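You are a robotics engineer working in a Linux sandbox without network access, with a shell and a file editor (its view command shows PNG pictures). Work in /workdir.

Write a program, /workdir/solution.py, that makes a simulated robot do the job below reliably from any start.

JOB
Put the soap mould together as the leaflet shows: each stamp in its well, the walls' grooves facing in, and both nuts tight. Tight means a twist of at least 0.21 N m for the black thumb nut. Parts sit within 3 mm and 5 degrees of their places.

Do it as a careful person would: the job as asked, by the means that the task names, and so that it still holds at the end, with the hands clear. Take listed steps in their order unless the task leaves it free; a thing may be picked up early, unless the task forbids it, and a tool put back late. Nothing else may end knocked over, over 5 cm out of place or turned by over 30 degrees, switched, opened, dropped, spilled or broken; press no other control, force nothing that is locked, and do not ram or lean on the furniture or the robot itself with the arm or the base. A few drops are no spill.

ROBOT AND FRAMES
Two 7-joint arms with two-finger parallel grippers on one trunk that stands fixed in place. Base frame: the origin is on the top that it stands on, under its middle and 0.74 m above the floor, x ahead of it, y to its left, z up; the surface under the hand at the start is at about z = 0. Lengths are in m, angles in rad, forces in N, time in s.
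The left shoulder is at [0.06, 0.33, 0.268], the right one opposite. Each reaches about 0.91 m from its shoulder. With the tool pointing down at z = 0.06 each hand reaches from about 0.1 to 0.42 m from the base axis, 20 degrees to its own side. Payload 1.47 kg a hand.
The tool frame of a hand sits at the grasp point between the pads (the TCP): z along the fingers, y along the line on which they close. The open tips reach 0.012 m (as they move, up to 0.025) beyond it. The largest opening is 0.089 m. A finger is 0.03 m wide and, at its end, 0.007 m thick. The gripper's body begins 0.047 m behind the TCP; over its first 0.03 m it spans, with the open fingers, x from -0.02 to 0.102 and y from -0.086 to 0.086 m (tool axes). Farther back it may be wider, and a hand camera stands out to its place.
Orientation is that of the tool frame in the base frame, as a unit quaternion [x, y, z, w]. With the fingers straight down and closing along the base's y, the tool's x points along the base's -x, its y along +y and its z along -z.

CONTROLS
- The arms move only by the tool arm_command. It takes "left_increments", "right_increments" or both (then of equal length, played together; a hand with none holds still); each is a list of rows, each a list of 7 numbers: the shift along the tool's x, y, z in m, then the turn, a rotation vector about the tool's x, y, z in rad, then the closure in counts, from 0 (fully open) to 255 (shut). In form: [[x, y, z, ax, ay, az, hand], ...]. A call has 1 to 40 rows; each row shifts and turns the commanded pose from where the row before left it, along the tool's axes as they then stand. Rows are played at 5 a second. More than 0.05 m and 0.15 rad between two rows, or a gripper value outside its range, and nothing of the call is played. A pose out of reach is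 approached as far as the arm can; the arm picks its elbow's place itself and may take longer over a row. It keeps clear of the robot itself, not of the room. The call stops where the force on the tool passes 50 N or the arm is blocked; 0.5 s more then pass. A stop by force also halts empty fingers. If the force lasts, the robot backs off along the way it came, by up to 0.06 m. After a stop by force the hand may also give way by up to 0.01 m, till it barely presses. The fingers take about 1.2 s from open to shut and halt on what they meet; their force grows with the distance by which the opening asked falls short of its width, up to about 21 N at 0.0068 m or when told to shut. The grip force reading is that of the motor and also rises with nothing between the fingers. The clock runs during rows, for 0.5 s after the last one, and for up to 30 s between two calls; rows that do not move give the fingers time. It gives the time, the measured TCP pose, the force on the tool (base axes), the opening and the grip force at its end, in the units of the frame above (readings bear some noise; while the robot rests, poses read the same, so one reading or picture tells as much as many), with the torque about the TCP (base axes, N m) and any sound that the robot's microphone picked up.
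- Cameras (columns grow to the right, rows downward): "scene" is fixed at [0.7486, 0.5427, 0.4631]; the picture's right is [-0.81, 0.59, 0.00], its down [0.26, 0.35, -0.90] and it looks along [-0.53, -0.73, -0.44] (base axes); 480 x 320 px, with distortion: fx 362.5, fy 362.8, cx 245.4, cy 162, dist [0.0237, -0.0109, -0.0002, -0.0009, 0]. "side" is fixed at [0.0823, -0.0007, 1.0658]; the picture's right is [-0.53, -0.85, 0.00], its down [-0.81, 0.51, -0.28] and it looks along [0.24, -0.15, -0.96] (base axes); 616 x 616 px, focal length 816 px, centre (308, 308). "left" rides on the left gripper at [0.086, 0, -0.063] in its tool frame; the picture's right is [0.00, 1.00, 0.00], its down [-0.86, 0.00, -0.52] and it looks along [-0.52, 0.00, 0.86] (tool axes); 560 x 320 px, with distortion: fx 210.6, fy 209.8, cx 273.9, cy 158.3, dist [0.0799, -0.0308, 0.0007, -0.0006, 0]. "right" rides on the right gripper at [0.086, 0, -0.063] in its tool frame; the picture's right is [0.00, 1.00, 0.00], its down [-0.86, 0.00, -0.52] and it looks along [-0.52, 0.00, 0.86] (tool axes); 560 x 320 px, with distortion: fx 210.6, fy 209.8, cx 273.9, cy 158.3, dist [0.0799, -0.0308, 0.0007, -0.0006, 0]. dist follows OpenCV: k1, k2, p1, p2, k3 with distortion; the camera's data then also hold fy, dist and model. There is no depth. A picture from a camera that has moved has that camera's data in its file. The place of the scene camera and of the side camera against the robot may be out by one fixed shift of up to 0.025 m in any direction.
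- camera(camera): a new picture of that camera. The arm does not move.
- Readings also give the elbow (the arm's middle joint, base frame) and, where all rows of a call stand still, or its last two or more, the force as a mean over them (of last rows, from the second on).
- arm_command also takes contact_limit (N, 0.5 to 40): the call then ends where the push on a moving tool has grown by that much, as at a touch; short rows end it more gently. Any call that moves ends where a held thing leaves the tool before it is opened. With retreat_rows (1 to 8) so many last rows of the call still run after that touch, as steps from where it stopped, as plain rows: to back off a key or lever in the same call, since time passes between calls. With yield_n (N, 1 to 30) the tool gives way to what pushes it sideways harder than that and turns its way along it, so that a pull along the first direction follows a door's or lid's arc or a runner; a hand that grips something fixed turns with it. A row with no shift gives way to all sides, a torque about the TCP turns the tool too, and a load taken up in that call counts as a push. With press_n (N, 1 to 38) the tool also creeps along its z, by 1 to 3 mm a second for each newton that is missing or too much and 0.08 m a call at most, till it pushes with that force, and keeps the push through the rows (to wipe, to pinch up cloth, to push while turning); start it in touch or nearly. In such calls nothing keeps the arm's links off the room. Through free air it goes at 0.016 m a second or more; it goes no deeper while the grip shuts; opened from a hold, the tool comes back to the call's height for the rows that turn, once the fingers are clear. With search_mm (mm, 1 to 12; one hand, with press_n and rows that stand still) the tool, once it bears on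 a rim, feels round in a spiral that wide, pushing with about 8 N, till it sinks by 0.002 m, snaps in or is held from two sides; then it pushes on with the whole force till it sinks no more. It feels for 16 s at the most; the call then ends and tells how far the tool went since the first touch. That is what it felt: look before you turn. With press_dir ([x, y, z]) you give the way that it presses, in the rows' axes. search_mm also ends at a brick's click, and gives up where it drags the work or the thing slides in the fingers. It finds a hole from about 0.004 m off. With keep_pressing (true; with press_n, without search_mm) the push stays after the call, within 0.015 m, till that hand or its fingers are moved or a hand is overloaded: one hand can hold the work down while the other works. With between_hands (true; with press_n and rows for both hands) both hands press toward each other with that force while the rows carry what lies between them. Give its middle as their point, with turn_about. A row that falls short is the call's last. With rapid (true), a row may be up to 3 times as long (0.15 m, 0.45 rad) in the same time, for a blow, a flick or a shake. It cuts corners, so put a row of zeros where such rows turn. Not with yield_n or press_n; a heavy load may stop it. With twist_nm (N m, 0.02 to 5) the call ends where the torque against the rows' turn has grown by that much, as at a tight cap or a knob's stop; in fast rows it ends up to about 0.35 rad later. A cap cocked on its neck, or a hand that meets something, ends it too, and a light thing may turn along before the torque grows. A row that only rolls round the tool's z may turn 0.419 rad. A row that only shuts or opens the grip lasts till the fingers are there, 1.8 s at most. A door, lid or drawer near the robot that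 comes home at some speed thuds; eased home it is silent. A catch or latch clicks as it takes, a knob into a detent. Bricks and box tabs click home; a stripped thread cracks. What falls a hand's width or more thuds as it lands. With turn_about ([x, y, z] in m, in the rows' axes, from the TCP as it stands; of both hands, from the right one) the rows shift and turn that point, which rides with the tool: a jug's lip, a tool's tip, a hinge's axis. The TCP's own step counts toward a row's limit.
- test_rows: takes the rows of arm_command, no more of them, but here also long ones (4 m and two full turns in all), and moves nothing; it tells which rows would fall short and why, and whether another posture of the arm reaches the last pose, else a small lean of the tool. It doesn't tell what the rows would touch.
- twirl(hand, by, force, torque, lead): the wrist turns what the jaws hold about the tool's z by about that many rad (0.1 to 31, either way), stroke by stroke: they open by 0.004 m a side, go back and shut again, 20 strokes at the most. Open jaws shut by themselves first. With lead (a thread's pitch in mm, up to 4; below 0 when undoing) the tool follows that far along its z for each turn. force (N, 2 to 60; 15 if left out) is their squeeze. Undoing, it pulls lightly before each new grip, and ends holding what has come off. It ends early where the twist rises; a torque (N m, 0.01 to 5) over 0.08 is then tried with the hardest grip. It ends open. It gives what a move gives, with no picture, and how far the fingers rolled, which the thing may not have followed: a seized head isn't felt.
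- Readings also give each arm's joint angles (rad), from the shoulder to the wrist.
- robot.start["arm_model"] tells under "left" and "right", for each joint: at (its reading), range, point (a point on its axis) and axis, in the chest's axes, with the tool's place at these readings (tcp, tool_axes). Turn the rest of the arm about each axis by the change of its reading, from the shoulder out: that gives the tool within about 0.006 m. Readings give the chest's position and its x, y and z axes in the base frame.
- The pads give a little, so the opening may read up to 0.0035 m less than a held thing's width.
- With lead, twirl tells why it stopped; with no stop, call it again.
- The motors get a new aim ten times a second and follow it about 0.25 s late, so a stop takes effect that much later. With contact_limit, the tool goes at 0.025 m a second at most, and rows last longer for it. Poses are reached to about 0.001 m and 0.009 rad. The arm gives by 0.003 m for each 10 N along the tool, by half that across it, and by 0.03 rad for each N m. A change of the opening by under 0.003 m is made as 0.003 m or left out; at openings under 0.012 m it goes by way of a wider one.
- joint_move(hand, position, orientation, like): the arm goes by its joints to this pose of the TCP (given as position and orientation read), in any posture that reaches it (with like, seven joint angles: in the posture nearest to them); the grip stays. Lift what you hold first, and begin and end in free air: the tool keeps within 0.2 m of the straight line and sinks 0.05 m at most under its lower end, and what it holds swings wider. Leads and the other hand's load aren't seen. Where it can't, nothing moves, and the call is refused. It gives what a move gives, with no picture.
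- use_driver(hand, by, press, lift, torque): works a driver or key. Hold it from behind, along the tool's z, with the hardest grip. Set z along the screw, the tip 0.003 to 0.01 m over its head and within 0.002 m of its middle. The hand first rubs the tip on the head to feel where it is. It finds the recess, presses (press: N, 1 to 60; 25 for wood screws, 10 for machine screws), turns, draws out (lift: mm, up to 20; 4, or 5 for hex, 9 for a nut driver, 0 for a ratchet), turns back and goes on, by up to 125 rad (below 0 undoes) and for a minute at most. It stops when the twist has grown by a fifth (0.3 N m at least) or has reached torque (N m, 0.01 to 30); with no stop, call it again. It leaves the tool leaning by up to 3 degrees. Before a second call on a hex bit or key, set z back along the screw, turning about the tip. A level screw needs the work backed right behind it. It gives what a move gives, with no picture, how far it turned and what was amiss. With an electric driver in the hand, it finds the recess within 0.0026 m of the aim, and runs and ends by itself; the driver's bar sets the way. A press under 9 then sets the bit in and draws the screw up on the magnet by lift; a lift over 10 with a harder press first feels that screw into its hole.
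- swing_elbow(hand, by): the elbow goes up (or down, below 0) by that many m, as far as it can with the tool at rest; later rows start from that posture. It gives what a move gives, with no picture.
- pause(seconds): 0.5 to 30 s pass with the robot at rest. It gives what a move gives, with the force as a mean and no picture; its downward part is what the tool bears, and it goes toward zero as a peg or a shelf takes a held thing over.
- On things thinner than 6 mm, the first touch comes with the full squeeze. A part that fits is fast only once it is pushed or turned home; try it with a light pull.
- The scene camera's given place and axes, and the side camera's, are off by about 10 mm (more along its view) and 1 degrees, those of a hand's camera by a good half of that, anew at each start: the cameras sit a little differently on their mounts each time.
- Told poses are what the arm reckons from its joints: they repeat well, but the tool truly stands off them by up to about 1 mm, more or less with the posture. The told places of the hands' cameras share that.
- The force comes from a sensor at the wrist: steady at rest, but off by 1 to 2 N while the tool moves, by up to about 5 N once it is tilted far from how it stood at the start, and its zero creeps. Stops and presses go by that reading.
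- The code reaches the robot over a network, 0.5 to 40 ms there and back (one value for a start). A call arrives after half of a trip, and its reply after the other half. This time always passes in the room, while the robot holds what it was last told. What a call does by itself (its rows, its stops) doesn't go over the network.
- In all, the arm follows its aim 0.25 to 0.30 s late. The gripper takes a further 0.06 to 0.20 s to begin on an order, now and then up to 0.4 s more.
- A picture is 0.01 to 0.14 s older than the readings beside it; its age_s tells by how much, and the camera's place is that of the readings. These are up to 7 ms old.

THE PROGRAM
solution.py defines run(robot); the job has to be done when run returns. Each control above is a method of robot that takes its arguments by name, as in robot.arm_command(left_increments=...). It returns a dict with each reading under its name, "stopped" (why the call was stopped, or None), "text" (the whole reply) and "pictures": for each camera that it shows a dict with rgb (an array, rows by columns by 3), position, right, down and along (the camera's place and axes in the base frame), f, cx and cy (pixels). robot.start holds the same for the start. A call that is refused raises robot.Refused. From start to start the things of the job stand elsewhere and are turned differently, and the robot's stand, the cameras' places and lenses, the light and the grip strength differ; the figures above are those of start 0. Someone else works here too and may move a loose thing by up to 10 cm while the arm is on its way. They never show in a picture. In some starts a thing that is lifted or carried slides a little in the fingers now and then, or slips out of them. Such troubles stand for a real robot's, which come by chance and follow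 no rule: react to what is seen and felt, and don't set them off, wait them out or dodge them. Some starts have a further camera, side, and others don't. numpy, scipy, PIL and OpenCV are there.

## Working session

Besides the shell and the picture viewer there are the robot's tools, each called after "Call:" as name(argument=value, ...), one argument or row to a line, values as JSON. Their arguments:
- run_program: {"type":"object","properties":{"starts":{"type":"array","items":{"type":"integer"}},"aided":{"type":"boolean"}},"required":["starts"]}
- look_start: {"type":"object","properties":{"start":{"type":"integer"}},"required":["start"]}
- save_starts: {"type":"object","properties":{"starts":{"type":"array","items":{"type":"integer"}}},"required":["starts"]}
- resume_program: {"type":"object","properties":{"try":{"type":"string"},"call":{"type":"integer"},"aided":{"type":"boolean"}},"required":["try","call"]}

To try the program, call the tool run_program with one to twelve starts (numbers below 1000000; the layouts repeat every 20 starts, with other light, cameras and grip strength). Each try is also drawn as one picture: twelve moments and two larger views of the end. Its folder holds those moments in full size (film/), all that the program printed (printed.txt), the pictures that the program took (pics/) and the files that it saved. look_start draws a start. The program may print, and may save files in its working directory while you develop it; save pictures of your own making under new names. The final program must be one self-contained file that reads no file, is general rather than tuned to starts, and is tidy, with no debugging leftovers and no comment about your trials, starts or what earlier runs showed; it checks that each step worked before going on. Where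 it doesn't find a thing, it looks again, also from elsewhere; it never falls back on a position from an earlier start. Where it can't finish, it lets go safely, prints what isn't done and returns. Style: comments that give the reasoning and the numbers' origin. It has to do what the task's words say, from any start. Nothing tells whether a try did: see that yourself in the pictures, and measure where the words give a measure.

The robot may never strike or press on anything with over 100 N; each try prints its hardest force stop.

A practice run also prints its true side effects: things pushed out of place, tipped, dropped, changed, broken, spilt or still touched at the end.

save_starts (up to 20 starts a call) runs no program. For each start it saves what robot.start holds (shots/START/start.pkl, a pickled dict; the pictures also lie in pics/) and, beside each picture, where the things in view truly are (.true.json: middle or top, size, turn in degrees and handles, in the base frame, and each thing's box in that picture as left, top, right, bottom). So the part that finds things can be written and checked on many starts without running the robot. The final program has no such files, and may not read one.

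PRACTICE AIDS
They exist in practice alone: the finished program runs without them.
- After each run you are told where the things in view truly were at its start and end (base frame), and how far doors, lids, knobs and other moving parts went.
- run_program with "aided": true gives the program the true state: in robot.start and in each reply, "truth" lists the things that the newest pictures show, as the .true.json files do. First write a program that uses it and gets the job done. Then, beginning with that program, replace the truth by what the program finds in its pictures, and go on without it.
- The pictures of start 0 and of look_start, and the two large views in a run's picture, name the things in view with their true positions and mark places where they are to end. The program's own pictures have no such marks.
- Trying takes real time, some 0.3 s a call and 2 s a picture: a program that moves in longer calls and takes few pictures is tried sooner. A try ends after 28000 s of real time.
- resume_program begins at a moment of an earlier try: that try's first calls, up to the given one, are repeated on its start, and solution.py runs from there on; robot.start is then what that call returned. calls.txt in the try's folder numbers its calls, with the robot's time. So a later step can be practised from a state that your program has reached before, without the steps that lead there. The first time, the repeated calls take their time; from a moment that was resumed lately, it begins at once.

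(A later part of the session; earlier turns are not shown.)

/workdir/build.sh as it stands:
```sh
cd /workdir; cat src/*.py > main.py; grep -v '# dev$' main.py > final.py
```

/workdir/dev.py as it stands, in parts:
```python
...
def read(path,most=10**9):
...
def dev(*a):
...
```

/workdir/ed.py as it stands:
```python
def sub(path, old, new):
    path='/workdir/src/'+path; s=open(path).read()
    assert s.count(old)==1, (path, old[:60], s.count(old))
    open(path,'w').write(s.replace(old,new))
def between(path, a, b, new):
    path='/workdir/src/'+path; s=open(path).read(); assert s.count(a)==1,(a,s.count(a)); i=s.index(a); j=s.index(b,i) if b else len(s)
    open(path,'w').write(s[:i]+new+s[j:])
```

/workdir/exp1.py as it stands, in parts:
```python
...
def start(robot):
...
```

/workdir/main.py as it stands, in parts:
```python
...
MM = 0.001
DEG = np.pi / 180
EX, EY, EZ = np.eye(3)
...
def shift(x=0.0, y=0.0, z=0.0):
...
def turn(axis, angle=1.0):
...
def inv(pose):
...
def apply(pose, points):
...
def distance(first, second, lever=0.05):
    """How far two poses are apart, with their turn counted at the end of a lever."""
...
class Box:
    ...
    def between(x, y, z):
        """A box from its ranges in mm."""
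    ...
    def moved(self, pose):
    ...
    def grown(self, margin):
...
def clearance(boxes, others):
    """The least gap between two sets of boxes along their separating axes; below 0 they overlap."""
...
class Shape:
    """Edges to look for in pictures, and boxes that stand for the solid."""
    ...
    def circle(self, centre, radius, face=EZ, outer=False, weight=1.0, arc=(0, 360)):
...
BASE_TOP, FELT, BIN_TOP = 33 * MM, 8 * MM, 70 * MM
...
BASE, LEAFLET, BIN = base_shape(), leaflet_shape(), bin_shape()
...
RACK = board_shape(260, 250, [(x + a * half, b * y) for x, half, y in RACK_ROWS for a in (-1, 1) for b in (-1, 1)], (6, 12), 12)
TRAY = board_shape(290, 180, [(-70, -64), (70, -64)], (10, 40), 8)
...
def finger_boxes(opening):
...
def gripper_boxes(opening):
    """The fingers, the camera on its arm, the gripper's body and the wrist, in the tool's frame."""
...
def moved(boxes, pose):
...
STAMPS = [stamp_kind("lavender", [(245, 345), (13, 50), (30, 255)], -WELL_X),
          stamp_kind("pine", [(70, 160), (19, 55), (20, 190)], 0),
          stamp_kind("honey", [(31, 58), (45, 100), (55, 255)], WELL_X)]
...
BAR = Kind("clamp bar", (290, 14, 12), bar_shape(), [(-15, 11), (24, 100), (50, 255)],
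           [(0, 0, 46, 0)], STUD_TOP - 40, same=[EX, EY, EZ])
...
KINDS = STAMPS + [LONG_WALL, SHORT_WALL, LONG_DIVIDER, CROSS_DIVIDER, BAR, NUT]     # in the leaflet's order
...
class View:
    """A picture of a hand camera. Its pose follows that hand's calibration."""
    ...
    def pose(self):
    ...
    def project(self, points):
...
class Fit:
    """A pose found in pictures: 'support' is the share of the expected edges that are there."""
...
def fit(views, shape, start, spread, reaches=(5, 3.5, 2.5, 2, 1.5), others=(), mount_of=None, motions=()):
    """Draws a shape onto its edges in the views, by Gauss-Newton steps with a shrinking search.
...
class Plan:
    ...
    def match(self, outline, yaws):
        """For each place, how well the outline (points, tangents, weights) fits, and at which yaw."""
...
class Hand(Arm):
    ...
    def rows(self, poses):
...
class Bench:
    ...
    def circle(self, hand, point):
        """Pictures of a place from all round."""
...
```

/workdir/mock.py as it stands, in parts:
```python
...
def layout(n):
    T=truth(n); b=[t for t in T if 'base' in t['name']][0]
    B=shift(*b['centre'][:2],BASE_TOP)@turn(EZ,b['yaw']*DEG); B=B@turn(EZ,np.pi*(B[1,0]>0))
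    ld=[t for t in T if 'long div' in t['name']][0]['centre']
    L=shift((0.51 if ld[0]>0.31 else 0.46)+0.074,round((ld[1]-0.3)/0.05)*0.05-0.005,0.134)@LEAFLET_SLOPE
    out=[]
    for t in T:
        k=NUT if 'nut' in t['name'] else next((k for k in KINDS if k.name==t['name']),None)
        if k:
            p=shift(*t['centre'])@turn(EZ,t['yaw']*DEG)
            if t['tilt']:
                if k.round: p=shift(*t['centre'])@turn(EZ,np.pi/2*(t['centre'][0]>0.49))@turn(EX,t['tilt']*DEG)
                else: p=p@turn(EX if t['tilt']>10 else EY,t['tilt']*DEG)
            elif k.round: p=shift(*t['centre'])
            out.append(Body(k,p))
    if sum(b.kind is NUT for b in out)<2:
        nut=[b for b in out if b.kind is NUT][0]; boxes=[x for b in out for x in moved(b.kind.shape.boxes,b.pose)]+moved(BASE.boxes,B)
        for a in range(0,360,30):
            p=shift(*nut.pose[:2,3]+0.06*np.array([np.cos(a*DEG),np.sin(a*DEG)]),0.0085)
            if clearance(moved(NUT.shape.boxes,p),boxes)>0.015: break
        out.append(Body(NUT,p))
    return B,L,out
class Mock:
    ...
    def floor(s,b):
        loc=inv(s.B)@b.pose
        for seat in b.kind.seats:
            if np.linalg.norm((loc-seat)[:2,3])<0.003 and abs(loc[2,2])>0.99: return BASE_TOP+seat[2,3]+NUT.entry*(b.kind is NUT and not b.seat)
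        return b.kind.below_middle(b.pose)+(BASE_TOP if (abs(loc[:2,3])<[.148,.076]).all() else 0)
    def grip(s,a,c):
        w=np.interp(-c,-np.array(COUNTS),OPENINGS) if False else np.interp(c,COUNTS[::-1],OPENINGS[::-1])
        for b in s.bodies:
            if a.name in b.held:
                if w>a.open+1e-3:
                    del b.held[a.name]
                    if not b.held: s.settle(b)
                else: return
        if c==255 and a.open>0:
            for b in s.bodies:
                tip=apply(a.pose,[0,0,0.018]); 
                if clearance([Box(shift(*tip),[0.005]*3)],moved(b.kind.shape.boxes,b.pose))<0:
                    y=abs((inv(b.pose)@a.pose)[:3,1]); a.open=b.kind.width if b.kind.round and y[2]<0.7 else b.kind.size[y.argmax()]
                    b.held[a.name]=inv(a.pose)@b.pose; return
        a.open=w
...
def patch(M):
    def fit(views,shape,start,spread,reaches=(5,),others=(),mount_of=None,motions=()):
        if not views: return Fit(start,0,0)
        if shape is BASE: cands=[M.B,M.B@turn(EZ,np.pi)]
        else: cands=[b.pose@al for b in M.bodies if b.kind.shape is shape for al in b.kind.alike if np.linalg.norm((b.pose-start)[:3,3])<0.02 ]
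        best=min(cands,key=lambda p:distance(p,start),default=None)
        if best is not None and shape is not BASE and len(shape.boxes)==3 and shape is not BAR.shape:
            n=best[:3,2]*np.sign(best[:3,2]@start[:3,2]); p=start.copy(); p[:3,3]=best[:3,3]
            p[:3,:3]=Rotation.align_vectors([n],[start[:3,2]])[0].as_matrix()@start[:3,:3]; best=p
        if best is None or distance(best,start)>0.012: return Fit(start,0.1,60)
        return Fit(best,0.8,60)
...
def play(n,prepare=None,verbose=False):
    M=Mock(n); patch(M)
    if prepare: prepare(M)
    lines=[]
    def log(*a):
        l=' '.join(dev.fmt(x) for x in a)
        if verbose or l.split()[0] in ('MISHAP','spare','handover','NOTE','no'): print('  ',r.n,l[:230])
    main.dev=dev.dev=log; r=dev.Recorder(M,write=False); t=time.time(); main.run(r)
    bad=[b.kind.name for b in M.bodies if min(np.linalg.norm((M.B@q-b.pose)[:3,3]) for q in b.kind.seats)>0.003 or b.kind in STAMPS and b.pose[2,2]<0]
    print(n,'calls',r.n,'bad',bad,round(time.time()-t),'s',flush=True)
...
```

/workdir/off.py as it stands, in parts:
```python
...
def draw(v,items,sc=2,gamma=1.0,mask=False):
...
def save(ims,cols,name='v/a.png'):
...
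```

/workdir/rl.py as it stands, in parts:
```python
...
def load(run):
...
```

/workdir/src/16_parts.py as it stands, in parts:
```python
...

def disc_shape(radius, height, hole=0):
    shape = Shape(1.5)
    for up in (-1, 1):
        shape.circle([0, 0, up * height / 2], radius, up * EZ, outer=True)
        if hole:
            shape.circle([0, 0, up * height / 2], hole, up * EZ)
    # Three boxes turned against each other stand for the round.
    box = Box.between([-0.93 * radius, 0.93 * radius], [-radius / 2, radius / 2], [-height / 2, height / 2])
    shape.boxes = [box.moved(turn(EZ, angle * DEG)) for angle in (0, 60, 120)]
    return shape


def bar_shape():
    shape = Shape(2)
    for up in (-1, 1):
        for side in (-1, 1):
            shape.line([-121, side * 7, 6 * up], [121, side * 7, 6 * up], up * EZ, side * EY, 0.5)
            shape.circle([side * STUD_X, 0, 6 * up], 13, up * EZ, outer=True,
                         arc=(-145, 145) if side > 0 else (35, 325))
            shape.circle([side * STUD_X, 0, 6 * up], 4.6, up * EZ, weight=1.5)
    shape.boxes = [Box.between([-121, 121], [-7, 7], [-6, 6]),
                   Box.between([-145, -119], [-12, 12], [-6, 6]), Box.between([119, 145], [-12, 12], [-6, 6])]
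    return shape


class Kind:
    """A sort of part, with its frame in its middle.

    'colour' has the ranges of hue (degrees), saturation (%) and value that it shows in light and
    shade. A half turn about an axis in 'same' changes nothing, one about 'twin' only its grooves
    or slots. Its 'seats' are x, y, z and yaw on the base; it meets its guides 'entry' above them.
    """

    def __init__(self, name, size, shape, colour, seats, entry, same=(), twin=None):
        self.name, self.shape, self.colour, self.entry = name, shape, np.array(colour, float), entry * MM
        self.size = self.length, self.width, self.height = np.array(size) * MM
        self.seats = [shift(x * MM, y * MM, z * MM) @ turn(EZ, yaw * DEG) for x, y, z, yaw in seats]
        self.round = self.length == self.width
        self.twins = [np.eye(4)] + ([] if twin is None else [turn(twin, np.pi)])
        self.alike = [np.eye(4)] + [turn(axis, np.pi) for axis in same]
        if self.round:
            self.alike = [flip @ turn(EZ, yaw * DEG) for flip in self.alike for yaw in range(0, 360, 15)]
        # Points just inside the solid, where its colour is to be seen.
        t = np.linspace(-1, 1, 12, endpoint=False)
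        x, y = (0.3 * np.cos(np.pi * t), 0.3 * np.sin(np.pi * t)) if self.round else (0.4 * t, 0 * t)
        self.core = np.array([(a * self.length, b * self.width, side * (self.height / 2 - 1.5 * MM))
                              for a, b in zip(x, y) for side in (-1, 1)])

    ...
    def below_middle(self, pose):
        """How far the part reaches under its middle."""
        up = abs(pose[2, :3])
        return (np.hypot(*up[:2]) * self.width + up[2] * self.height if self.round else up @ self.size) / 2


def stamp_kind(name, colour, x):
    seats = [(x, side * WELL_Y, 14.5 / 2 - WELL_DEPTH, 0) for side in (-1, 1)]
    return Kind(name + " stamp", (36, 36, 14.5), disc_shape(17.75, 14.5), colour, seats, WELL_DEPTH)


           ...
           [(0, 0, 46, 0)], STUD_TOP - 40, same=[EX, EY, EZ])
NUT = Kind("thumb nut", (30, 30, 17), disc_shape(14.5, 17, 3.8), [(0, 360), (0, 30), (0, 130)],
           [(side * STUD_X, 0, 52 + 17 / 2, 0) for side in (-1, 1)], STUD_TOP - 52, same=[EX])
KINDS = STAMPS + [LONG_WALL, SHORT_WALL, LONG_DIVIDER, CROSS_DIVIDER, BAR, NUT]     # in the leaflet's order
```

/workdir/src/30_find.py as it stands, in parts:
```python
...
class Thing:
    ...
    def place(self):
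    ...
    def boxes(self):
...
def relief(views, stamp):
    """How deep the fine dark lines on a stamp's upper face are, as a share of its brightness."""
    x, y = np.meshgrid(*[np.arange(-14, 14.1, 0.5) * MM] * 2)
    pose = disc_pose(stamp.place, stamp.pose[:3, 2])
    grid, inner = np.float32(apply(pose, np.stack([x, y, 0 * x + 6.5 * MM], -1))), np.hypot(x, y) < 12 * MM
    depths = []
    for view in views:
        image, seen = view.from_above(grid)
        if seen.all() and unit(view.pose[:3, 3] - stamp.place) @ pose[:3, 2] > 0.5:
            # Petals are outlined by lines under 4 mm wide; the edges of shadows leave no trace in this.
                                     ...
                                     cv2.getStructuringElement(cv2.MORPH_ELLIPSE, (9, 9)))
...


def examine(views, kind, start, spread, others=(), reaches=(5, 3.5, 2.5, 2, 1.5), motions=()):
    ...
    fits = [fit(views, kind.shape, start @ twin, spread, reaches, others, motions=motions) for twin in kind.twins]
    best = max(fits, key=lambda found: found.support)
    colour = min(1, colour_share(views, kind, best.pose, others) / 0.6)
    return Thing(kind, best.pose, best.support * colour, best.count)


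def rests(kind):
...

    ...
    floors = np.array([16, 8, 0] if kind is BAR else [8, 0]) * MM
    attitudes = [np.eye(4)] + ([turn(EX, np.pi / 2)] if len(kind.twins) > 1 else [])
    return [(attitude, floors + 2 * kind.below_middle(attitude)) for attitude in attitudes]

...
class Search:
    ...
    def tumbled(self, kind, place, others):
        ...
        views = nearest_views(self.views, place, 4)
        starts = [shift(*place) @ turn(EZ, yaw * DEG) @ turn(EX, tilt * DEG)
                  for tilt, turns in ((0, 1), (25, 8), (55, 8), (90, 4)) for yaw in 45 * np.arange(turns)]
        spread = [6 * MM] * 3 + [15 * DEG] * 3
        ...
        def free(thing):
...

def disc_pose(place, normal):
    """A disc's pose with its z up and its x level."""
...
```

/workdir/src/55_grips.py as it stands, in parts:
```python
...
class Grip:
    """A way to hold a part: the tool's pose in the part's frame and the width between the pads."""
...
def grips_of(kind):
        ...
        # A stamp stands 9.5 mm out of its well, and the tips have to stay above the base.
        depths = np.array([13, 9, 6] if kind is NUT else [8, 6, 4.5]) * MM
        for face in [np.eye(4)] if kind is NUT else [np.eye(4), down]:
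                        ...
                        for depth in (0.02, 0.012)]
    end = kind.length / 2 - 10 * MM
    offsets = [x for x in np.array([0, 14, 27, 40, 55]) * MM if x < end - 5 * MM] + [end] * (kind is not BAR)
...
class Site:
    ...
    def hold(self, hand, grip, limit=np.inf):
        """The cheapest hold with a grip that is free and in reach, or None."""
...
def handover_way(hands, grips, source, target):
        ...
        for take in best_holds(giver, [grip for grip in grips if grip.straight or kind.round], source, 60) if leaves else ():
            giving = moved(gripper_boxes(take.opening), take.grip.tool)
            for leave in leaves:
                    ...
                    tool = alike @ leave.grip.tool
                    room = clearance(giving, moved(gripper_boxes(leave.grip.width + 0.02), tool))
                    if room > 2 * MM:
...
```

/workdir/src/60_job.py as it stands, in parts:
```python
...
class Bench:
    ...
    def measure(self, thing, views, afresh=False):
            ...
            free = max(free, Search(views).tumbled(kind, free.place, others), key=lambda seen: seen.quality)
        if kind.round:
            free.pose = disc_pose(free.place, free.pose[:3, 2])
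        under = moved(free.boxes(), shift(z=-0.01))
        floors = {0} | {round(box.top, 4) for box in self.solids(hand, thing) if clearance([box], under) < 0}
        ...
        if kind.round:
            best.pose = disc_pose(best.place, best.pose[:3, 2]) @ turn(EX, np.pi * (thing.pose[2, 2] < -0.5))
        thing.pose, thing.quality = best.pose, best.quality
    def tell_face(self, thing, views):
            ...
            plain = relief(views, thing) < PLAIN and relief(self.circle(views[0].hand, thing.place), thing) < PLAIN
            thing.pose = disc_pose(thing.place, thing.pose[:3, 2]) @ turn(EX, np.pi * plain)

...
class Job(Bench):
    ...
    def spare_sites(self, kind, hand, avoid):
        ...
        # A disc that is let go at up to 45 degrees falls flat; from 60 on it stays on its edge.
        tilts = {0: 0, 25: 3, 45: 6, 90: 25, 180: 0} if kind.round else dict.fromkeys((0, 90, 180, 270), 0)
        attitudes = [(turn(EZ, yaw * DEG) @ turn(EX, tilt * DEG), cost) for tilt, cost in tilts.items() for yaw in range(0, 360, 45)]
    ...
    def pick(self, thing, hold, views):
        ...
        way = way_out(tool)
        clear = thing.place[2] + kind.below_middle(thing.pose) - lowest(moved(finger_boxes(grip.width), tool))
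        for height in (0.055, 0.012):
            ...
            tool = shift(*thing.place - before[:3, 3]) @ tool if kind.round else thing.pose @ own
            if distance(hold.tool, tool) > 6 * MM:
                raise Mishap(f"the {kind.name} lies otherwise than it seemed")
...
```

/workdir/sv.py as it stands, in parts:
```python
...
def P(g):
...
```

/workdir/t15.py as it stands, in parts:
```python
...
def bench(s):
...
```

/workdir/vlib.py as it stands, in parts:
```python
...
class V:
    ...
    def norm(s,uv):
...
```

```bash
cd /workdir && export OMP_NUM_THREADS=1 OPENBLAS_NUM_THREADS=1 && cat > t20.py <<'EOF'
from rl import *
from sv import P,pat
import sys,pickle
def nut(R,h,r,hole=3.8):
    s=Shape(1.5)
    s.circle([0,0,8.5],R,EZ,outer=True); s.circle([0,0,h-8.5],R,-EZ,outer=True); s.circle([0,0,-8.5],r,-EZ,outer=True)
    s.circle([0,0,8.5],hole,EZ); s.circle([0,0,-8.5],hole,-EZ)
    s.screens=[Box.between([-.7*R,.7*R],[-.7*R,.7*R],[h-8.5,8.5]).moved(turn(EZ,a*DEG)) for a in (0,30,60)]
    return s
sets={}
log,H,W,B=load('020_start107')
sets['edge']=([W[k] for k in sorted(W) if 1019<k<=1052],P([253.3,-264.4,14,88.3,0,-6.9]))
sets['edge2']=([W[k] for k in sorted(W) if 1060<k<=1076],P([261.8,-264,14,88.3,0,-6.9]))
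del log,W
log,H,W,B=load('020_start118')
sets['tilt']=([W[k] for k in sorted(W) if 714<k<=727],P([203.2,-230,13.1,47.7,0,-179.5]))
sets['flat']=([W[k] for k in sorted(W) if 624<k<=638],P([198.1,-311.1,16.5,0,0,0]))
del log,W
pickle.dump(sets,open('/tmp/nutsets.pkl','wb'))
out=[]
for name,(V,p) in sets.items():
    res=[]
    for h in (4,5,6,7):
        for r in (7,8,9,10,11):
            f=max((fit(V,nut(14.5,h,r),p@t,[3*MM]*3+[4*DEG]*3,(5,4,3,2,1.5)) for t in (np.eye(4),turn(EX,np.pi))),key=lambda f:f.support)
            res.append((round(f.support,3),h,r,f.pose))
    res.sort(key=lambda x:-x[0]); print(name,len(V),[x[:3] for x in res[:6]],dev.fmt(res[0][3]))
    last=res[0][3]
    for v in V[-6:] if name=='edge' else V[-2:]:
        u=v.project(last[None,:3,3])[0]; r=int(210*0.024/np.linalg.norm(v.pose[:3,3]-last[:3,3]))+4
        for items in ([],[(nut(14.5,*res[0][1:3]),last)]):
            im=draw(v,items,sc=4,gamma=0.5); x,y=(u*4).astype(int)
            im=im[max(0,y-4*r):y+4*r,max(0,x-4*r):x+4*r]; out.append(cv2.resize(im,(250,250),interpolation=cv2.INTER_CUBIC))
save(out,6)
EOF
python t20.py
```

```text
edge 7 [(np.float64(0.781), 5, 9), (np.float64(0.78), 5, 8), (np.float64(0.775), 5, 10), (np.float64(0.774), 5, 7), (np.float64(0.751), 5, 11), (np.float64(0.645), 6, 7)] <253.9 -264.3 14.4|r-90.8 p-0.0 y-7.2>
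edge2 4 [(np.float64(0.651), 5, 9), (np.float64(0.642), 5, 8), (np.float64(0.633), 5, 10), (np.float64(0.613), 5, 7), (np.float64(0.599), 5, 11), (np.float64(0.583), 4, 10)] <261.8 -263.6 14.9|r-91.0 p0.0 y-6.5>
tilt 4 [(np.float64(0.791), 5, 9), (np.float64(0.785), 5, 8), (np.float64(0.764), 5, 7), (np.float64(0.763), 5, 10), (np.float64(0.758), 6, 8), (np.float64(0.755), 6, 9)] <203.2 -230.0 13.3|r47.7 p-0.1 y-179.7>
flat 4 [(np.float64(0.678), 5, 7), (np.float64(0.678), 5, 8), (np.float64(0.678), 5, 9), (np.float64(0.675), 6, 7), (np.float64(0.675), 6, 8), (np.float64(0.672), 6, 9)] <198.2 -311.0 16.7|r0.3 p-0.9 y-0.0>
```

View /workdir/v/a.png

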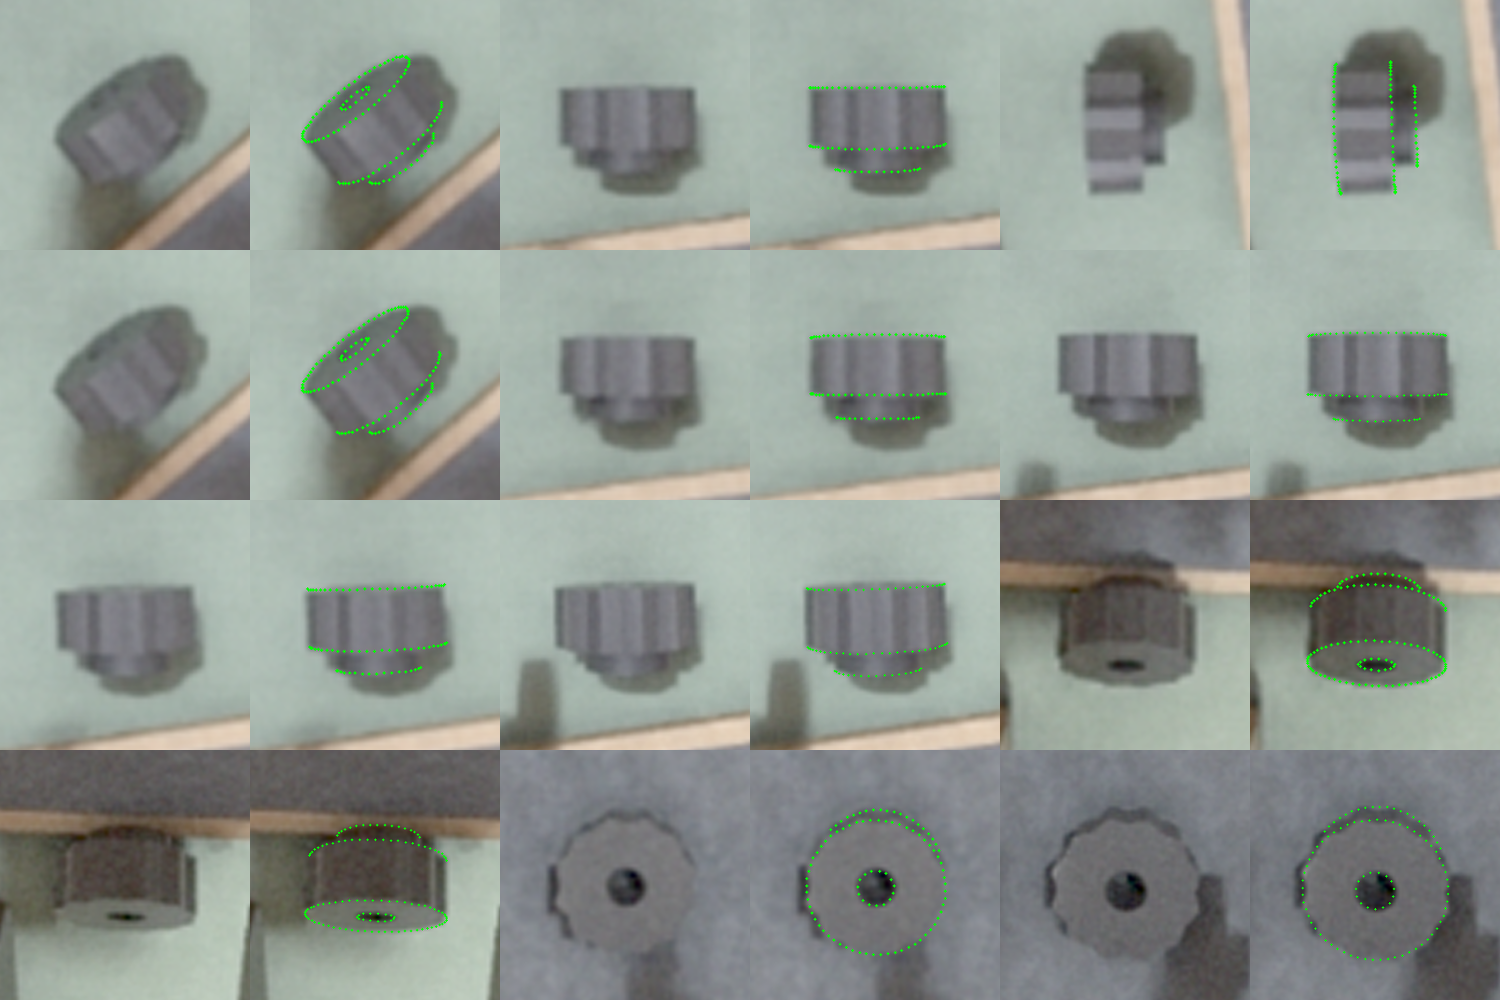

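```bash
cd /workdir && export OMP_NUM_THREADS=1 OPENBLAS_NUM_THREADS=1 && cat > /tmp/e4.py <<'EOF'
from ed import *
between('16_parts.py','def disc_shape(','def bar_shape','''def disc_shape(radius, low, high):
    shape = Shape(1.5)
    shape.circle([0, 0, low], radius, -EZ, outer=True)
    shape.circle([0, 0, high], radius, EZ, outer=True)
    # Three boxes turned against each other stand for the round.
    box = Box.between([-0.93 * radius, 0.93 * radius], [-radius / 2, radius / 2], [low, high])
    shape.boxes = [box.moved(turn(EZ, angle * DEG)) for angle in (0, 60, 120)]
    return shape


HUB_RADIUS, HUB_HEIGHT = 9, 5


def nut_shape():
    """A fluted wheel with a hub under it. In the hand's shadow, the hole is all that stands out."""
    shape = disc_shape(14.5, HUB_HEIGHT - 8.5, 8.5)
    shape.screens = [box.grown(-MM) for box in shape.boxes]
    shape.circle([0, 0, -8.5], HUB_RADIUS, -EZ, outer=True)
    for up in (-1, 1):
        shape.circle([0, 0, up * 8.5], 3.8, up * EZ, weight=2.5)
    shape.boxes.append(Box.between([-8, 8], [-8, 8], [-8.5, 0]))
    return shape


''')
sub('16_parts.py','''one about 'twin' only its grooves
    or slots.''','''one about 'twin' only its grooves,
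    slots or hub.''')
sub('16_parts.py','''        up = abs(pose[2, :3])
        return (np.hypot(*up[:2]) * self.width + up[2] * self.height if self.round else up @ self.size) / 2
''','''        return -(self.shape.rows[:, :3] @ pose[2, :3]).min()
''')
sub('16_parts.py','''            self.alike = [flip @ turn(EZ, yaw * DEG) for flip in self.alike for yaw in range(0, 360, 15)]''','''            self.alike = [turn(EZ, yaw * DEG) for yaw in range(0, 360, 15)]''')
sub('16_parts.py','disc_shape(17.75, 14.5)','disc_shape(17.75, -7.25, 7.25)')
sub('16_parts.py','disc_shape(14.5, 17, 3.8)','nut_shape()')
sub('16_parts.py','STUD_TOP - 52, same=[EX])','STUD_TOP - 52, twin=EX)')
between('30_find.py','def disc_pose(',None,'''def disc_pose(disc, towards=None):
    """A disc's pose with its x level, and turned over if its z points away from 'towards'."""
    normal = disc.pose[:3, 2] * (1 if towards is None or disc.pose[:3, 2] @ towards >= 0 else -1)
    yaw = np.arctan2(normal[0], -normal[1]) if abs(normal[2]) < np.cos(0.5 * DEG) else 0
    return shift(*disc.place) @ turn(EZ, yaw) @ turn(EX, np.arccos(np.clip(normal[2], -1, 1)))
''')
sub('30_find.py','pose = disc_pose(stamp.place, stamp.pose[:3, 2])','pose = disc_pose(stamp, EZ)')
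sub('30_find.py','''    best = max(fits, key=lambda found: found.support)
    colour =''','''    # A nut is upside down only if it has fallen.
    best = max(fits, key=lambda found: found.support + 0.04 * kind.round * found.pose[2, 2])
    colour =''')
sub('30_find.py','if len(kind.twins) > 1 else [])','if kind.height > kind.width else [])')
sub('30_find.py','''        starts = [shift(*place) @ turn(EZ, yaw * DEG) @ turn(EX, tilt * DEG)
                  for tilt''','''        starts = [shift(*place) @ turn(EZ, yaw * DEG) @ turn(EX, tilt * DEG) @ twin for twin in kind.twins
                  for tilt''')
sub('60_job.py','''        if kind.round:
            free.pose = disc_pose(free.place, free.pose[:3, 2])
''','')
sub('60_job.py','''            best.pose = disc_pose(best.place, best.pose[:3, 2]) @ turn(EX, np.pi * (thing.pose[2, 2] < -0.5))''',
'''            best.pose = disc_pose(best, None if kind is NUT else thing.pose[:3, 2])''')
sub('60_job.py','''disc_pose(thing.place, thing.pose[:3, 2]) @ turn(EX, np.pi * plain)''','''disc_pose(thing, -EZ if plain else EZ)''')
sub('60_job.py','''        clear = thing.place[2] + kind.below_middle(thing.pose) - lowest''','''        clear = max(box.top for box in thing.boxes()) - lowest''')
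sub('60_job.py','''            if distance(hold.tool, tool) > 6 * MM:''','''            if distance(hold.tool, tool) > 6 * MM or thing.pose[:3, 2] @ before[:3, 2] < 0.8:''')
between('55_grips.py','        depths = np.array([13, 9, 6] if','    end = kind.length','''        faces = [(np.eye(4), (13, 9, 6)), (down, (14, 11))] if kind is NUT else [(np.eye(4), (8, 6, 4.5)), (down, (8, 6, 4.5))]
        for face, depths in faces:
            for lean in np.array([0, 12, -12, 24, -24, 36, -36, 50, -50, 70, -70, 90]) * DEG:
                for rank, depth in enumerate(depths):
                    past = (depth * MM - kind.height / 2) * np.cos(lean) + (6 * MM if abs(lean) > 60 * DEG else 0)
                    # Sideways, the low corner of a leaning finger comes nearer to the middle.
                    for aside in {0, 8 * MM * np.sign(lean)}:
                        grips.append(Grip(face @ down @ turn(EY, lean) @ shift(aside, 0, past), kind.width,
                                          rank ** 2 + abs(lean) + 40 * abs(aside), lean == 0))
        if kind is NUT:     # held by its hub, it leaves the wheel free for the other hand
            grips.append(Grip(shift(z=(HUB_HEIGHT - 0.8) * MM - kind.height / 2), 2 * HUB_RADIUS * MM, 1, True))
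        # One that stands on its edge in a tight place can also be taken by its faces.
        return grips + [Grip(turn(EX, np.pi / 2) @ shift(z=kind.width / 2 - depth) @ down, kind.height, 1, False)
                        for depth in (0.02, 0.012)]
''')
sub('60_job.py','45: 6, 90: 25','45: 10, 90: 25')
EOF
python /tmp/e4.py && sh build.sh && grep -n "disc_pose" src/*.py mock.py | cut -c1-140; grep -n "twins" src/*.py | cut -c1-150
cat > t21.py <<'EOF'
# nut: upright against flipped, in all views of real nuts in run 020
from t15 import *
for s in map(int,sys.argv[1:]):
    J=bench(s); H={h.name:h for h in J.hands}
    d=glob.glob(f'runs/020_start{s}*')[0]
    log=dev.read(d,1100); FHs={n:FH(n) for n in H}; cams={}
    for i,(name,kw,r) in enumerate(log):
        for k in H:
            if k+'_opening' in r: FHs[k].opening=r[k+'_opening']; FHs[k].pose=shift(*r[k+'_position'])
        if name=='camera': cams[i]=(kw['camera'],FHs[kw['camera']].opening,FHs[kw['camera']].pose)
    def view(i):
        n,o,p=cams[i]; H[n].opening=o; H[n].pose=p; return View(log[i][2]['pictures'][n],H[n])
    def both(V,pose,others=()):
        fs=[fit(V,NUT.shape,pose@t,[3*MM]*3+[5*DEG]*3,(4,3,2,1.5,1.5),others) for t in NUT.twins]
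        return '%.2f/%.2f'%(fs[0].support,fs[1].support)
    last=None; out=[]
    for l in open(d+'/dev.txt'):
        n=int(l.split()[0])
        if n>=len(log) or s==105 and n>770: break
        m=re.match(r'(\d+) +measure (\w+ \w+) .* -> '+pat,l)
        if m: last=(m.group(2),P(m.groups()[2:]))
        V=lambda k:[view(i) for i in sorted(i for i in cams if i<=n)[-k:]]
        if last and last[0]=='thumb nut' and last[1][1,3]<0.3:
            if ' direct ' in l: out.append('| insp '+both(V(2),last[1]))
            if 'last look' in l: out.append('look '+both(V(1),last[1]))
            if ' check ' in l:
                v=V(3); b=J.bases[v[0].hand]
                seat=min(NUT.seats,key=lambda q:np.linalg.norm((b@q-v[0].tool)[:2,3]))
                out.append('check '+both(v,b@seat))
    print(s,*out,flush=True); del log
EOF
(python t21.py 104 105 106 107 > /tmp/a.txt 2>&1 & python t21.py 111 114 116 118 > /tmp/b.txt 2>&1; wait); cat /tmp/a.txt /tmp/b.txt
```

```text
src/30_find.py:124:    pose = disc_pose(stamp, EZ)
src/30_find.py:302:def disc_pose(disc, towards=None):
src/60_job.py:239:            best.pose = disc_pose(best, None if kind is NUT else thing.pose[:3, 2])
src/60_job.py:246:            thing.pose = disc_pose(thing, -EZ if plain else EZ)
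src/16_parts.py:82:        self.twins = [np.eye(4)] + ([] if twin is None else [turn(twin, np.pi)])
src/30_find.py:142:    fits = [fit(views, kind.shape, start @ twin, spread, reaches, others, motions=motions) for twin in kind.twins]
src/30_find.py:216:        starts = [shift(*place) @ turn(EZ, yaw * DEG) @ turn(EX, tilt * DEG) @ twin for twin in kind.twins
104 | insp 0.80/0.51 look 0.78/0.56 look 0.69/0.47 check 0.71/0.50
105 | insp 0.70/0.52 look 0.73/0.53 look 0.50/0.44 check 0.70/0.47 | insp 0.77/0.49 look 0.70/0.48 look 0.53/0.38 | insp 0.76/0.49 look 0.68/0.47 look 0.49/0.37 | insp 0.76/0.48
106 | insp 0.77/0.51 look 0.78/0.47 look 0.70/0.46 check 0.71/0.48 | insp 0.76/0.50 look 0.78/0.48 look 0.74/0.46 check 0.66/0.52
107 | insp 0.78/0.46 look 0.71/0.48 look 0.69/0.40 check 0.70/0.44 | insp 0.41/0.70 look 0.51/0.85 | insp 0.40/0.71 look 0.55/0.88 look 0.49/0.88 | insp 0.47/0.70 look 0.48/0.60 look 0.37/0.54
111 | insp 0.82/0.48 look 0.76/0.64 look 0.67/0.58 check 0.74/0.55 | insp 0.72/0.42 look 0.71/0.50 look 0.70/0.44 check 0.70/0.43
114 | insp 0.77/0.44 look 0.78/0.47 look 0.63/0.41 check 0.68/0.47 | insp 0.70/0.39 look 0.60/0.40 look 0.66/0.38 check 0.67/0.46
116 | insp 0.74/0.41 look 0.63/0.57 look 0.49/0.43 check 0.72/0.53 | insp 0.78/0.49 look 0.76/0.47 look 0.71/0.39 check 0.70/0.48
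118 | insp 0.74/0.46 look 0.76/0.56 look 0.67/0.56 check 0.73/0.51 | insp 0.79/0.51 look 0.85/0.41 look 0.87/0.47 check 0.71/0.52
```

```bash
cd /workdir && export OMP_NUM_THREADS=1 OPENBLAS_NUM_THREADS=1 && cat > /tmp/e5.py <<'EOF'
from ed import *
sub('60_job.py','''        under = moved(free.boxes()''','''        if kind.round:
            free.pose = disc_pose(free)
        under = moved(free.boxes()''')
s=open('mock.py').read()
s=s.replace("""@turn(EX,t['tilt']*DEG)
                else""","""@turn(EX,t['tilt']*DEG*(-1 if k is NUT else 1))
                else""")
s=s.replace("""        if best is not None and shape is not BASE and len(shape.boxes)==3 and shape is not BAR.shape:
            n=best[:3,2]*np.sign(best[:3,2]@start[:3,2]);""","""        if best is not None and any(k.round and k.shape is shape for k in KINDS):
            if shape is NUT.shape and best[:3,2]@start[:3,2]<0: return Fit(start,0.3,60)
            n=best[:3,2]*np.sign(best[:3,2]@start[:3,2]);""")
s=s.replace("""a.open=b.kind.width if b.kind.round and y[2]<0.7 else b.kind.size[y.argmax()]""","""a.open=b.kind.width if b.kind.round and y[2]<0.7 else b.kind.size[y.argmax()]
                    if b.kind is NUT and y[2]<0.7 and apply(inv(b.pose)@a.pose,[0,0,0.0247])[2]<-0.0035 and (inv(b.pose)@a.pose)[2,2]>0.9: a.open=0.018""")
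s=s.replace("b.kind in STAMPS and b.pose[2,2]<0","b.kind.round and b.pose[2,2]<0")
open('mock.py','w').write(s)
EOF
python /tmp/e5.py && sh build.sh && cat > m2.py <<'EOF'
from mock import *
def prep(tilt,yaw,place=None):
    def f(M):
        b=[b for b in M.bodies if b.kind is NUT][0]; p=b.pose[:3,3] if place is None else np.array([*place,0])
        b.pose=shift(*p)@turn(EZ,yaw*DEG)@turn(EX,tilt*DEG); b.pose[2,3]=NUT.below_middle(b.pose)
    return f
for a in sys.argv[1:]:
    n,tilt,yaw=map(int,a.split(',')); print('==',a); play(n,prep(tilt,yaw))
EOF
(python m2.py 7,-90,-7 7,90,0 7,90,90 7,180,0 > /tmp/a.txt 2>&1 & python m2.py 18,-48,0 7,90,-90 0,180,0 0,140,30 > /tmp/b.txt 2>&1; wait); cut -c1-200 /tmp/a.txt /tmp/b.txt | grep -v "handover short"
```

```text
== 7,-90,-7
   608 spare thumb nut <18.1 0.0 6.6|r180.0 p70.0 y-0.0> <255.8 -257.5 32.6|r-180.0 p-20.0 y-97.0> <358.1 -375.0 38.2|r180.0 p25.0 y-0.0>
The mould is together and both nuts are tight.
7 calls 816 bad [] 11 s
== 7,90,0
   608 spare thumb nut <18.5 0.0 15.5|r180.0 p50.0 y-0.0> <255.0 -279.5 32.9|r-180.0 p-40.0 y90.0> <360.2 -375.0 41.3|r180.0 p25.0 y-0.0>
The mould is together and both nuts are tight.
7 calls 817 bad [] 11 s
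== 7,90,90
   608 spare thumb nut <0.0 -27.8 0.0|r-90.0 p-0.0 y0.0> <255.0 -264.0 42.3|r180.0 p-0.0 y-90.0> <350.0 -375.0 50.3|r180.0 p-0.0 y-0.0>
   727 spare thumb nut <0.0 -27.8 0.0|r-90.0 p-0.0 y0.0> <350.0 -375.0 42.3|r180.0 p-0.0 y-0.0> <430.0 -357.0 50.3|r180.0 p-0.0 y-0.0>
   753 spare thumb nut <0.0 -27.8 0.0|r-90.0 p-0.0 y0.0> <430.0 -357.0 42.3|r180.0 p-0.0 y-0.0> <350.0 -375.0 50.3|r180.0 p-0.0 y-0.0>
   779 spare thumb nut <0.0 -27.8 0.0|r-90.0 p-0.0 y0.0> <350.0 -375.0 42.3|r180.0 p-0.0 y-0.0> <430.0 -357.0 50.3|r180.0 p-0.0 y-0.0>
   805 spare thumb nut <0.0 -27.8 0.0|r-90.0 p-0.0 y0.0> <430.0 -357.0 42.3|r180.0 p-0.0 y-0.0> <350.0 -375.0 50.3|r180.0 p-0.0 y-0.0>
   831 spare thumb nut <0.0 -27.8 0.0|r-90.0 p-0.0 y0.0> <350.0 -375.0 42.3|r180.0 p-0.0 y-0.0> <430.0 -357.0 50.3|r180.0 p-0.0 y-0.0>
   857 spare thumb nut <0.0 -27.8 0.0|r-90.0 p-0.0 y0.0> <430.0 -357.0 42.3|r180.0 p-0.0 y-0.0> <350.0 -375.0 50.3|r180.0 p-0.0 y-0.0>
   883 spare thumb nut <0.0 -27.8 0.0|r-90.0 p-0.0 y0.0> <350.0 -375.0 42.3|r180.0 p-0.0 y-0.0> <430.0 -357.0 50.3|r180.0 p-0.0 y-0.0>
   909 spare thumb nut <0.0 -27.8 0.0|r-90.0 p-0.0 y0.0> <430.0 -357.0 42.3|r180.0 p-0.0 y-0.0> <350.0 -375.0 50.3|r180.0 p-0.0 y-0.0>
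   935 spare thumb nut <0.0 -27.8 0.0|r-90.0 p-0.0 y0.0> <350.0 -375.0 42.3|r180.0 p-0.0 y-0.0> <430.0 -357.0 50.3|r180.0 p-0.0 y-0.0>
   961 spare thumb nut <0.0 -27.8 0.0|r-90.0 p-0.0 y0.0> <430.0 -357.0 42.3|r180.0 p-0.0 y-0.0> <350.0 -375.0 50.3|r180.0 p-0.0 y-0.0>
   987 spare thumb nut <0.0 -27.8 0.0|r-90.0 p-0.0 y0.0> <350.0 -375.0 42.3|r180.0 p-0.0 y-0.0> <430.0 -357.0 50.3|r180.0 p-0.0 y-0.0>
   1013 spare thumb nut <0.0 -27.8 0.0|r-90.0 p-0.0 y0.0> <430.0 -357.0 42.3|r180.0 p-0.0 y-0.0> <350.0 -375.0 50.3|r180.0 p-0.0 y-0.0>
   1039 spare thumb nut <0.0 -27.8 0.0|r-90.0 p-0.0 y0.0> <350.0 -375.0 42.3|r180.0 p-0.0 y-0.0> <430.0 -357.0 50.3|r180.0 p-0.0 y-0.0>
   1065 spare thumb nut <0.0 -27.8 0.0|r-90.0 p-0.0 y0.0> <430.0 -357.0 42.3|r180.0 p-0.0 y-0.0> <350.0 -375.0 50.3|r180.0 p-0.0 y-0.0>
Giving up: a thumb nut could not be fitted. Not fitted: 1 x thumb nut.
7 calls 1085 bad ['thumb nut'] 15 s
== 7,180,0
   608 handover thumb nut right <-6.7 -0.0 -22.8|r-0.0 p36.0 y-0.0> <0.0 -0.0 23.9|r180.0 p-0.0 y-90.0> <360.0 0.0 230.0|r-34.5 p68.5 y57.4>
The mould is together and both nuts are tight.
7 calls 803 bad [] 14 s
== 18,-48,0
The mould is together and both nuts are tight.
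18 calls 780 bad [] 19 s
== 7,90,-90
   608 spare thumb nut <0.0 -27.8 0.0|r-90.0 p-0.0 y0.0> <255.0 -264.0 42.3|r180.0 p-0.0 y90.0> <350.0 -375.0 50.3|r180.0 p-0.0 y-0.0>
   727 spare thumb nut <0.0 -27.8 0.0|r-90.0 p-0.0 y0.0> <350.0 -375.0 42.3|r180.0 p-0.0 y-0.0> <430.0 -357.0 50.3|r180.0 p-0.0 y-0.0>
   753 spare thumb nut <0.0 -27.8 0.0|r-90.0 p-0.0 y0.0> <430.0 -357.0 42.3|r180.0 p-0.0 y-0.0> <350.0 -375.0 50.3|r180.0 p-0.0 y-0.0>
   779 spare thumb nut <0.0 -27.8 0.0|r-90.0 p-0.0 y0.0> <350.0 -375.0 42.3|r180.0 p-0.0 y-0.0> <430.0 -357.0 50.3|r180.0 p-0.0 y-0.0>
   805 spare thumb nut <0.0 -27.8 0.0|r-90.0 p-0.0 y0.0> <430.0 -357.0 42.3|r180.0 p-0.0 y-0.0> <350.0 -375.0 50.3|r180.0 p-0.0 y-0.0>
   831 spare thumb nut <0.0 -27.8 0.0|r-90.0 p-0.0 y0.0> <350.0 -375.0 42.3|r180.0 p-0.0 y-0.0> <430.0 -357.0 50.3|r180.0 p-0.0 y-0.0>
   857 spare thumb nut <0.0 -27.8 0.0|r-90.0 p-0.0 y0.0> <430.0 -357.0 42.3|r180.0 p-0.0 y-0.0> <350.0 -375.0 50.3|r180.0 p-0.0 y-0.0>
   883 spare thumb nut <0.0 -27.8 0.0|r-90.0 p-0.0 y0.0> <350.0 -375.0 42.3|r180.0 p-0.0 y-0.0> <430.0 -357.0 50.3|r180.0 p-0.0 y-0.0>
   909 spare thumb nut <0.0 -27.8 0.0|r-90.0 p-0.0 y0.0> <430.0 -357.0 42.3|r180.0 p-0.0 y-0.0> <350.0 -375.0 50.3|r180.0 p-0.0 y-0.0>
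   935 spare thumb nut <0.0 -27.8 0.0|r-90.0 p-0.0 y0.0> <350.0 -375.0 42.3|r180.0 p-0.0 y-0.0> <430.0 -357.0 50.3|r180.0 p-0.0 y-0.0>
   961 spare thumb nut <0.0 -27.8 0.0|r-90.0 p-0.0 y0.0> <430.0 -357.0 42.3|r180.0 p-0.0 y-0.0> <350.0 -375.0 50.3|r180.0 p-0.0 y-0.0>
   987 spare thumb nut <0.0 -27.8 0.0|r-90.0 p-0.0 y0.0> <350.0 -375.0 42.3|r180.0 p-0.0 y-0.0> <430.0 -357.0 50.3|r180.0 p-0.0 y-0.0>
   1013 spare thumb nut <0.0 -27.8 0.0|r-90.0 p-0.0 y0.0> <430.0 -357.0 42.3|r180.0 p-0.0 y-0.0> <350.0 -375.0 50.3|r180.0 p-0.0 y-0.0>
   1039 spare thumb nut <0.0 -27.8 0.0|r-90.0 p-0.0 y0.0> <350.0 -375.0 42.3|r180.0 p-0.0 y-0.0> <430.0 -357.0 50.3|r180.0 p-0.0 y-0.0>
   1065 spare thumb nut <0.0 -27.8 0.0|r-90.0 p-0.0 y0.0> <430.0 -357.0 42.3|r180.0 p-0.0 y-0.0> <350.0 -375.0 50.3|r180.0 p-0.0 y-0.0>
Giving up: a thumb nut could not be fitted. Not fitted: 1 x thumb nut.
7 calls 1085 bad ['thumb nut'] 15 s
== 0,180,0
   600 handover thumb nut right <0.0 -0.0 -18.9|r-0.0 p-0.0 y0.0> <0.0 -0.0 19.9|r180.0 p-0.0 y-90.0> <360.0 0.0 230.0|r-90.0 p45.0 y0.0>
   623 NOTE hands collide
The mould is together and both nuts are tight.
0 calls 796 bad [] 30 s
== 0,140,30
   600 handover thumb nut right <6.7 -0.0 -22.8|r-0.0 p-36.0 y0.0> <-0.0 0.0 23.9|r180.0 p-0.0 y90.0> <360.0 0.0 230.0|r-34.5 p-68.5 y-57.4>
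The mould is together and both nuts are tight.
0 calls 795 bad [] 19 s
```

```bash
cd /workdir && export OMP_NUM_THREADS=1 OPENBLAS_NUM_THREADS=1 && cat > /tmp/e6.py <<'EOF'
from ed import *
sub('55_grips.py','giving = moved(gripper_boxes(take.opening), take.grip.tool)','giving = moved(gripper_boxes(take.opening) + finger_boxes(take.grip.width), take.grip.tool)')
sub('55_grips.py','''                    room = clearance(giving, moved(gripper_boxes(leave.grip.width + 0.02), tool))''','''                    room = clearance(giving, moved(gripper_boxes(leave.grip.width + 0.02) + finger_boxes(leave.grip.width), tool))''')
s=open('mock.py').read()
s=s.replace("""        return b.kind.below_middle(b.pose)+(BASE_TOP if (abs(loc[:2,3])<[.148,.076]).all() else 0)""","""        felt=any((abs((inv(s.fix[f])@b.pose)[:2,3])<f.boxes[0].half[:2]).all() for f in (RACK,TRAY))
        return b.kind.below_middle(b.pose)+(BASE_TOP if (abs(loc[:2,3])<[.148,.076]).all() else FELT*felt)""")
open('mock.py','w').write(s)
EOF
python /tmp/e6.py && sh build.sh; (python m2.py 7,90,90 7,180,0 > /tmp/a.txt 2>&1 & python m2.py 7,90,-90 0,180,0 0,140,30 > /tmp/b.txt 2>&1; wait); cut -c1-200 /tmp/a.txt /tmp/b.txt | grep -v "handover short" | head -40
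```

```text
== 7,90,90
   608 spare thumb nut <0.0 -27.8 0.0|r-90.0 p-0.0 y0.0> <255.0 -264.0 42.3|r180.0 p-0.0 y-90.0> <350.0 -375.0 50.3|r180.0 p-0.0 y-0.0>
   727 spare thumb nut <18.5 0.0 15.5|r180.0 p50.0 y-0.0> <350.0 -359.5 40.9|r-180.0 p-40.0 y-90.0> <440.2 -357.0 41.3|r180.0 p25.0 y-0.0>
The mould is together and both nuts are tight.
7 calls 841 bad [] 11 s
== 7,180,0
   608 handover thumb nut right <-6.7 -0.0 -22.8|r-0.0 p36.0 y-0.0> <0.0 -0.0 26.9|r180.0 p-0.0 y-90.0> <360.0 0.0 230.0|r-34.5 p68.5 y57.4>
The mould is together and both nuts are tight.
7 calls 803 bad [] 17 s
== 7,90,-90
   608 spare thumb nut <0.0 -27.8 0.0|r-90.0 p-0.0 y0.0> <255.0 -264.0 42.3|r180.0 p-0.0 y90.0> <350.0 -375.0 50.3|r180.0 p-0.0 y-0.0>
   727 spare thumb nut <18.5 0.0 15.5|r180.0 p50.0 y-0.0> <350.0 -359.5 40.9|r-180.0 p-40.0 y-90.0> <440.2 -357.0 41.3|r180.0 p25.0 y-0.0>
The mould is together and both nuts are tight.
7 calls 841 bad [] 11 s
== 0,180,0
   600 handover thumb nut right <0.0 0.0 -29.1|r0.0 p-0.0 y0.0> <-0.0 0.0 26.9|r180.0 p-0.0 y75.0> <360.0 0.0 230.0|r-90.0 p-30.0 y-0.0>
Trying again: the fingers did not get the thumb nut.
   615 MISHAP the fingers did not get the thumb nut 
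   716 spare thumb nut <0.0 -0.0 -18.9|r-0.0 p-0.0 y0.0> <335.0 -578.0 27.4|r180.0 p-0.0 y-45.0> <350.0 -425.0 35.4|r180.0 p-0.0 y-15.0>
   742 spare thumb nut <0.0 -0.0 -18.9|r-0.0 p-0.0 y0.0> <350.0 -425.0 35.4|r180.0 p-0.0 y-15.0> <210.0 -103.0 35.4|r180.0 p0.0 y60.0>
   768 handover thumb nut left <0.0 0.0 -29.1|r0.0 p-0.0 y0.0> <-0.0 0.0 26.9|r180.0 p-0.0 y75.0> <360.0 0.0 230.0|r90.0 p30.0 y0.0>
Trying again: the fingers did not get the thumb nut.
   783 MISHAP the fingers did not get the thumb nut 
   791 handover thumb nut left <0.0 0.0 -29.1|r0.0 p-0.0 y0.0> <-0.0 0.0 26.9|r180.0 p-0.0 y75.0> <360.0 0.0 230.0|r90.0 p30.0 y0.0>
Trying again: the fingers did not get the thumb nut.
   806 MISHAP the fingers did not get the thumb nut 
   826 handover thumb nut left <0.0 0.0 -29.1|r0.0 p-0.0 y0.0> <-0.0 0.0 26.9|r180.0 p-0.0 y75.0> <360.0 0.0 230.0|r90.0 p30.0 y0.0>
Trying again: the fingers did not get the thumb nut.
   841 MISHAP the fingers did not get the thumb nut 
   849 handover thumb nut left <0.0 0.0 -29.1|r0.0 p-0.0 y0.0> <-0.0 0.0 26.9|r180.0 p-0.0 y75.0> <360.0 0.0 230.0|r90.0 p30.0 y0.0>
Trying again: the fingers did not get the thumb nut.
   864 MISHAP the fingers did not get the thumb nut 
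   884 handover thumb nut left <0.0 0.0 -29.1|r0.0 p-0.0 y0.0> <-0.0 0.0 26.9|r180.0 p-0.0 y75.0> <360.0 0.0 230.0|r90.0 p30.0 y0.0>
Trying again: the fingers did not get the thumb nut.
   899 MISHAP the fingers did not get the thumb nut 
   907 handover thumb nut left <0.0 0.0 -29.1|r0.0 p-0.0 y0.0> <-0.0 0.0 26.9|r180.0 p-0.0 y75.0> <360.0 0.0 230.0|r90.0 p30.0 y0.0>
Trying again: the fingers did not get the thumb nut.
   922 MISHAP the fingers did not get the thumb nut 
   942 handover thumb nut left <0.0 0.0 -29.1|r0.0 p-0.0 y0.0> <-0.0 0.0 26.9|r180.0 p-0.0 y75.0> <360.0 0.0 230.0|r90.0 p30.0 y0.0>
Trying again: the fingers did not get the thumb nut.
```

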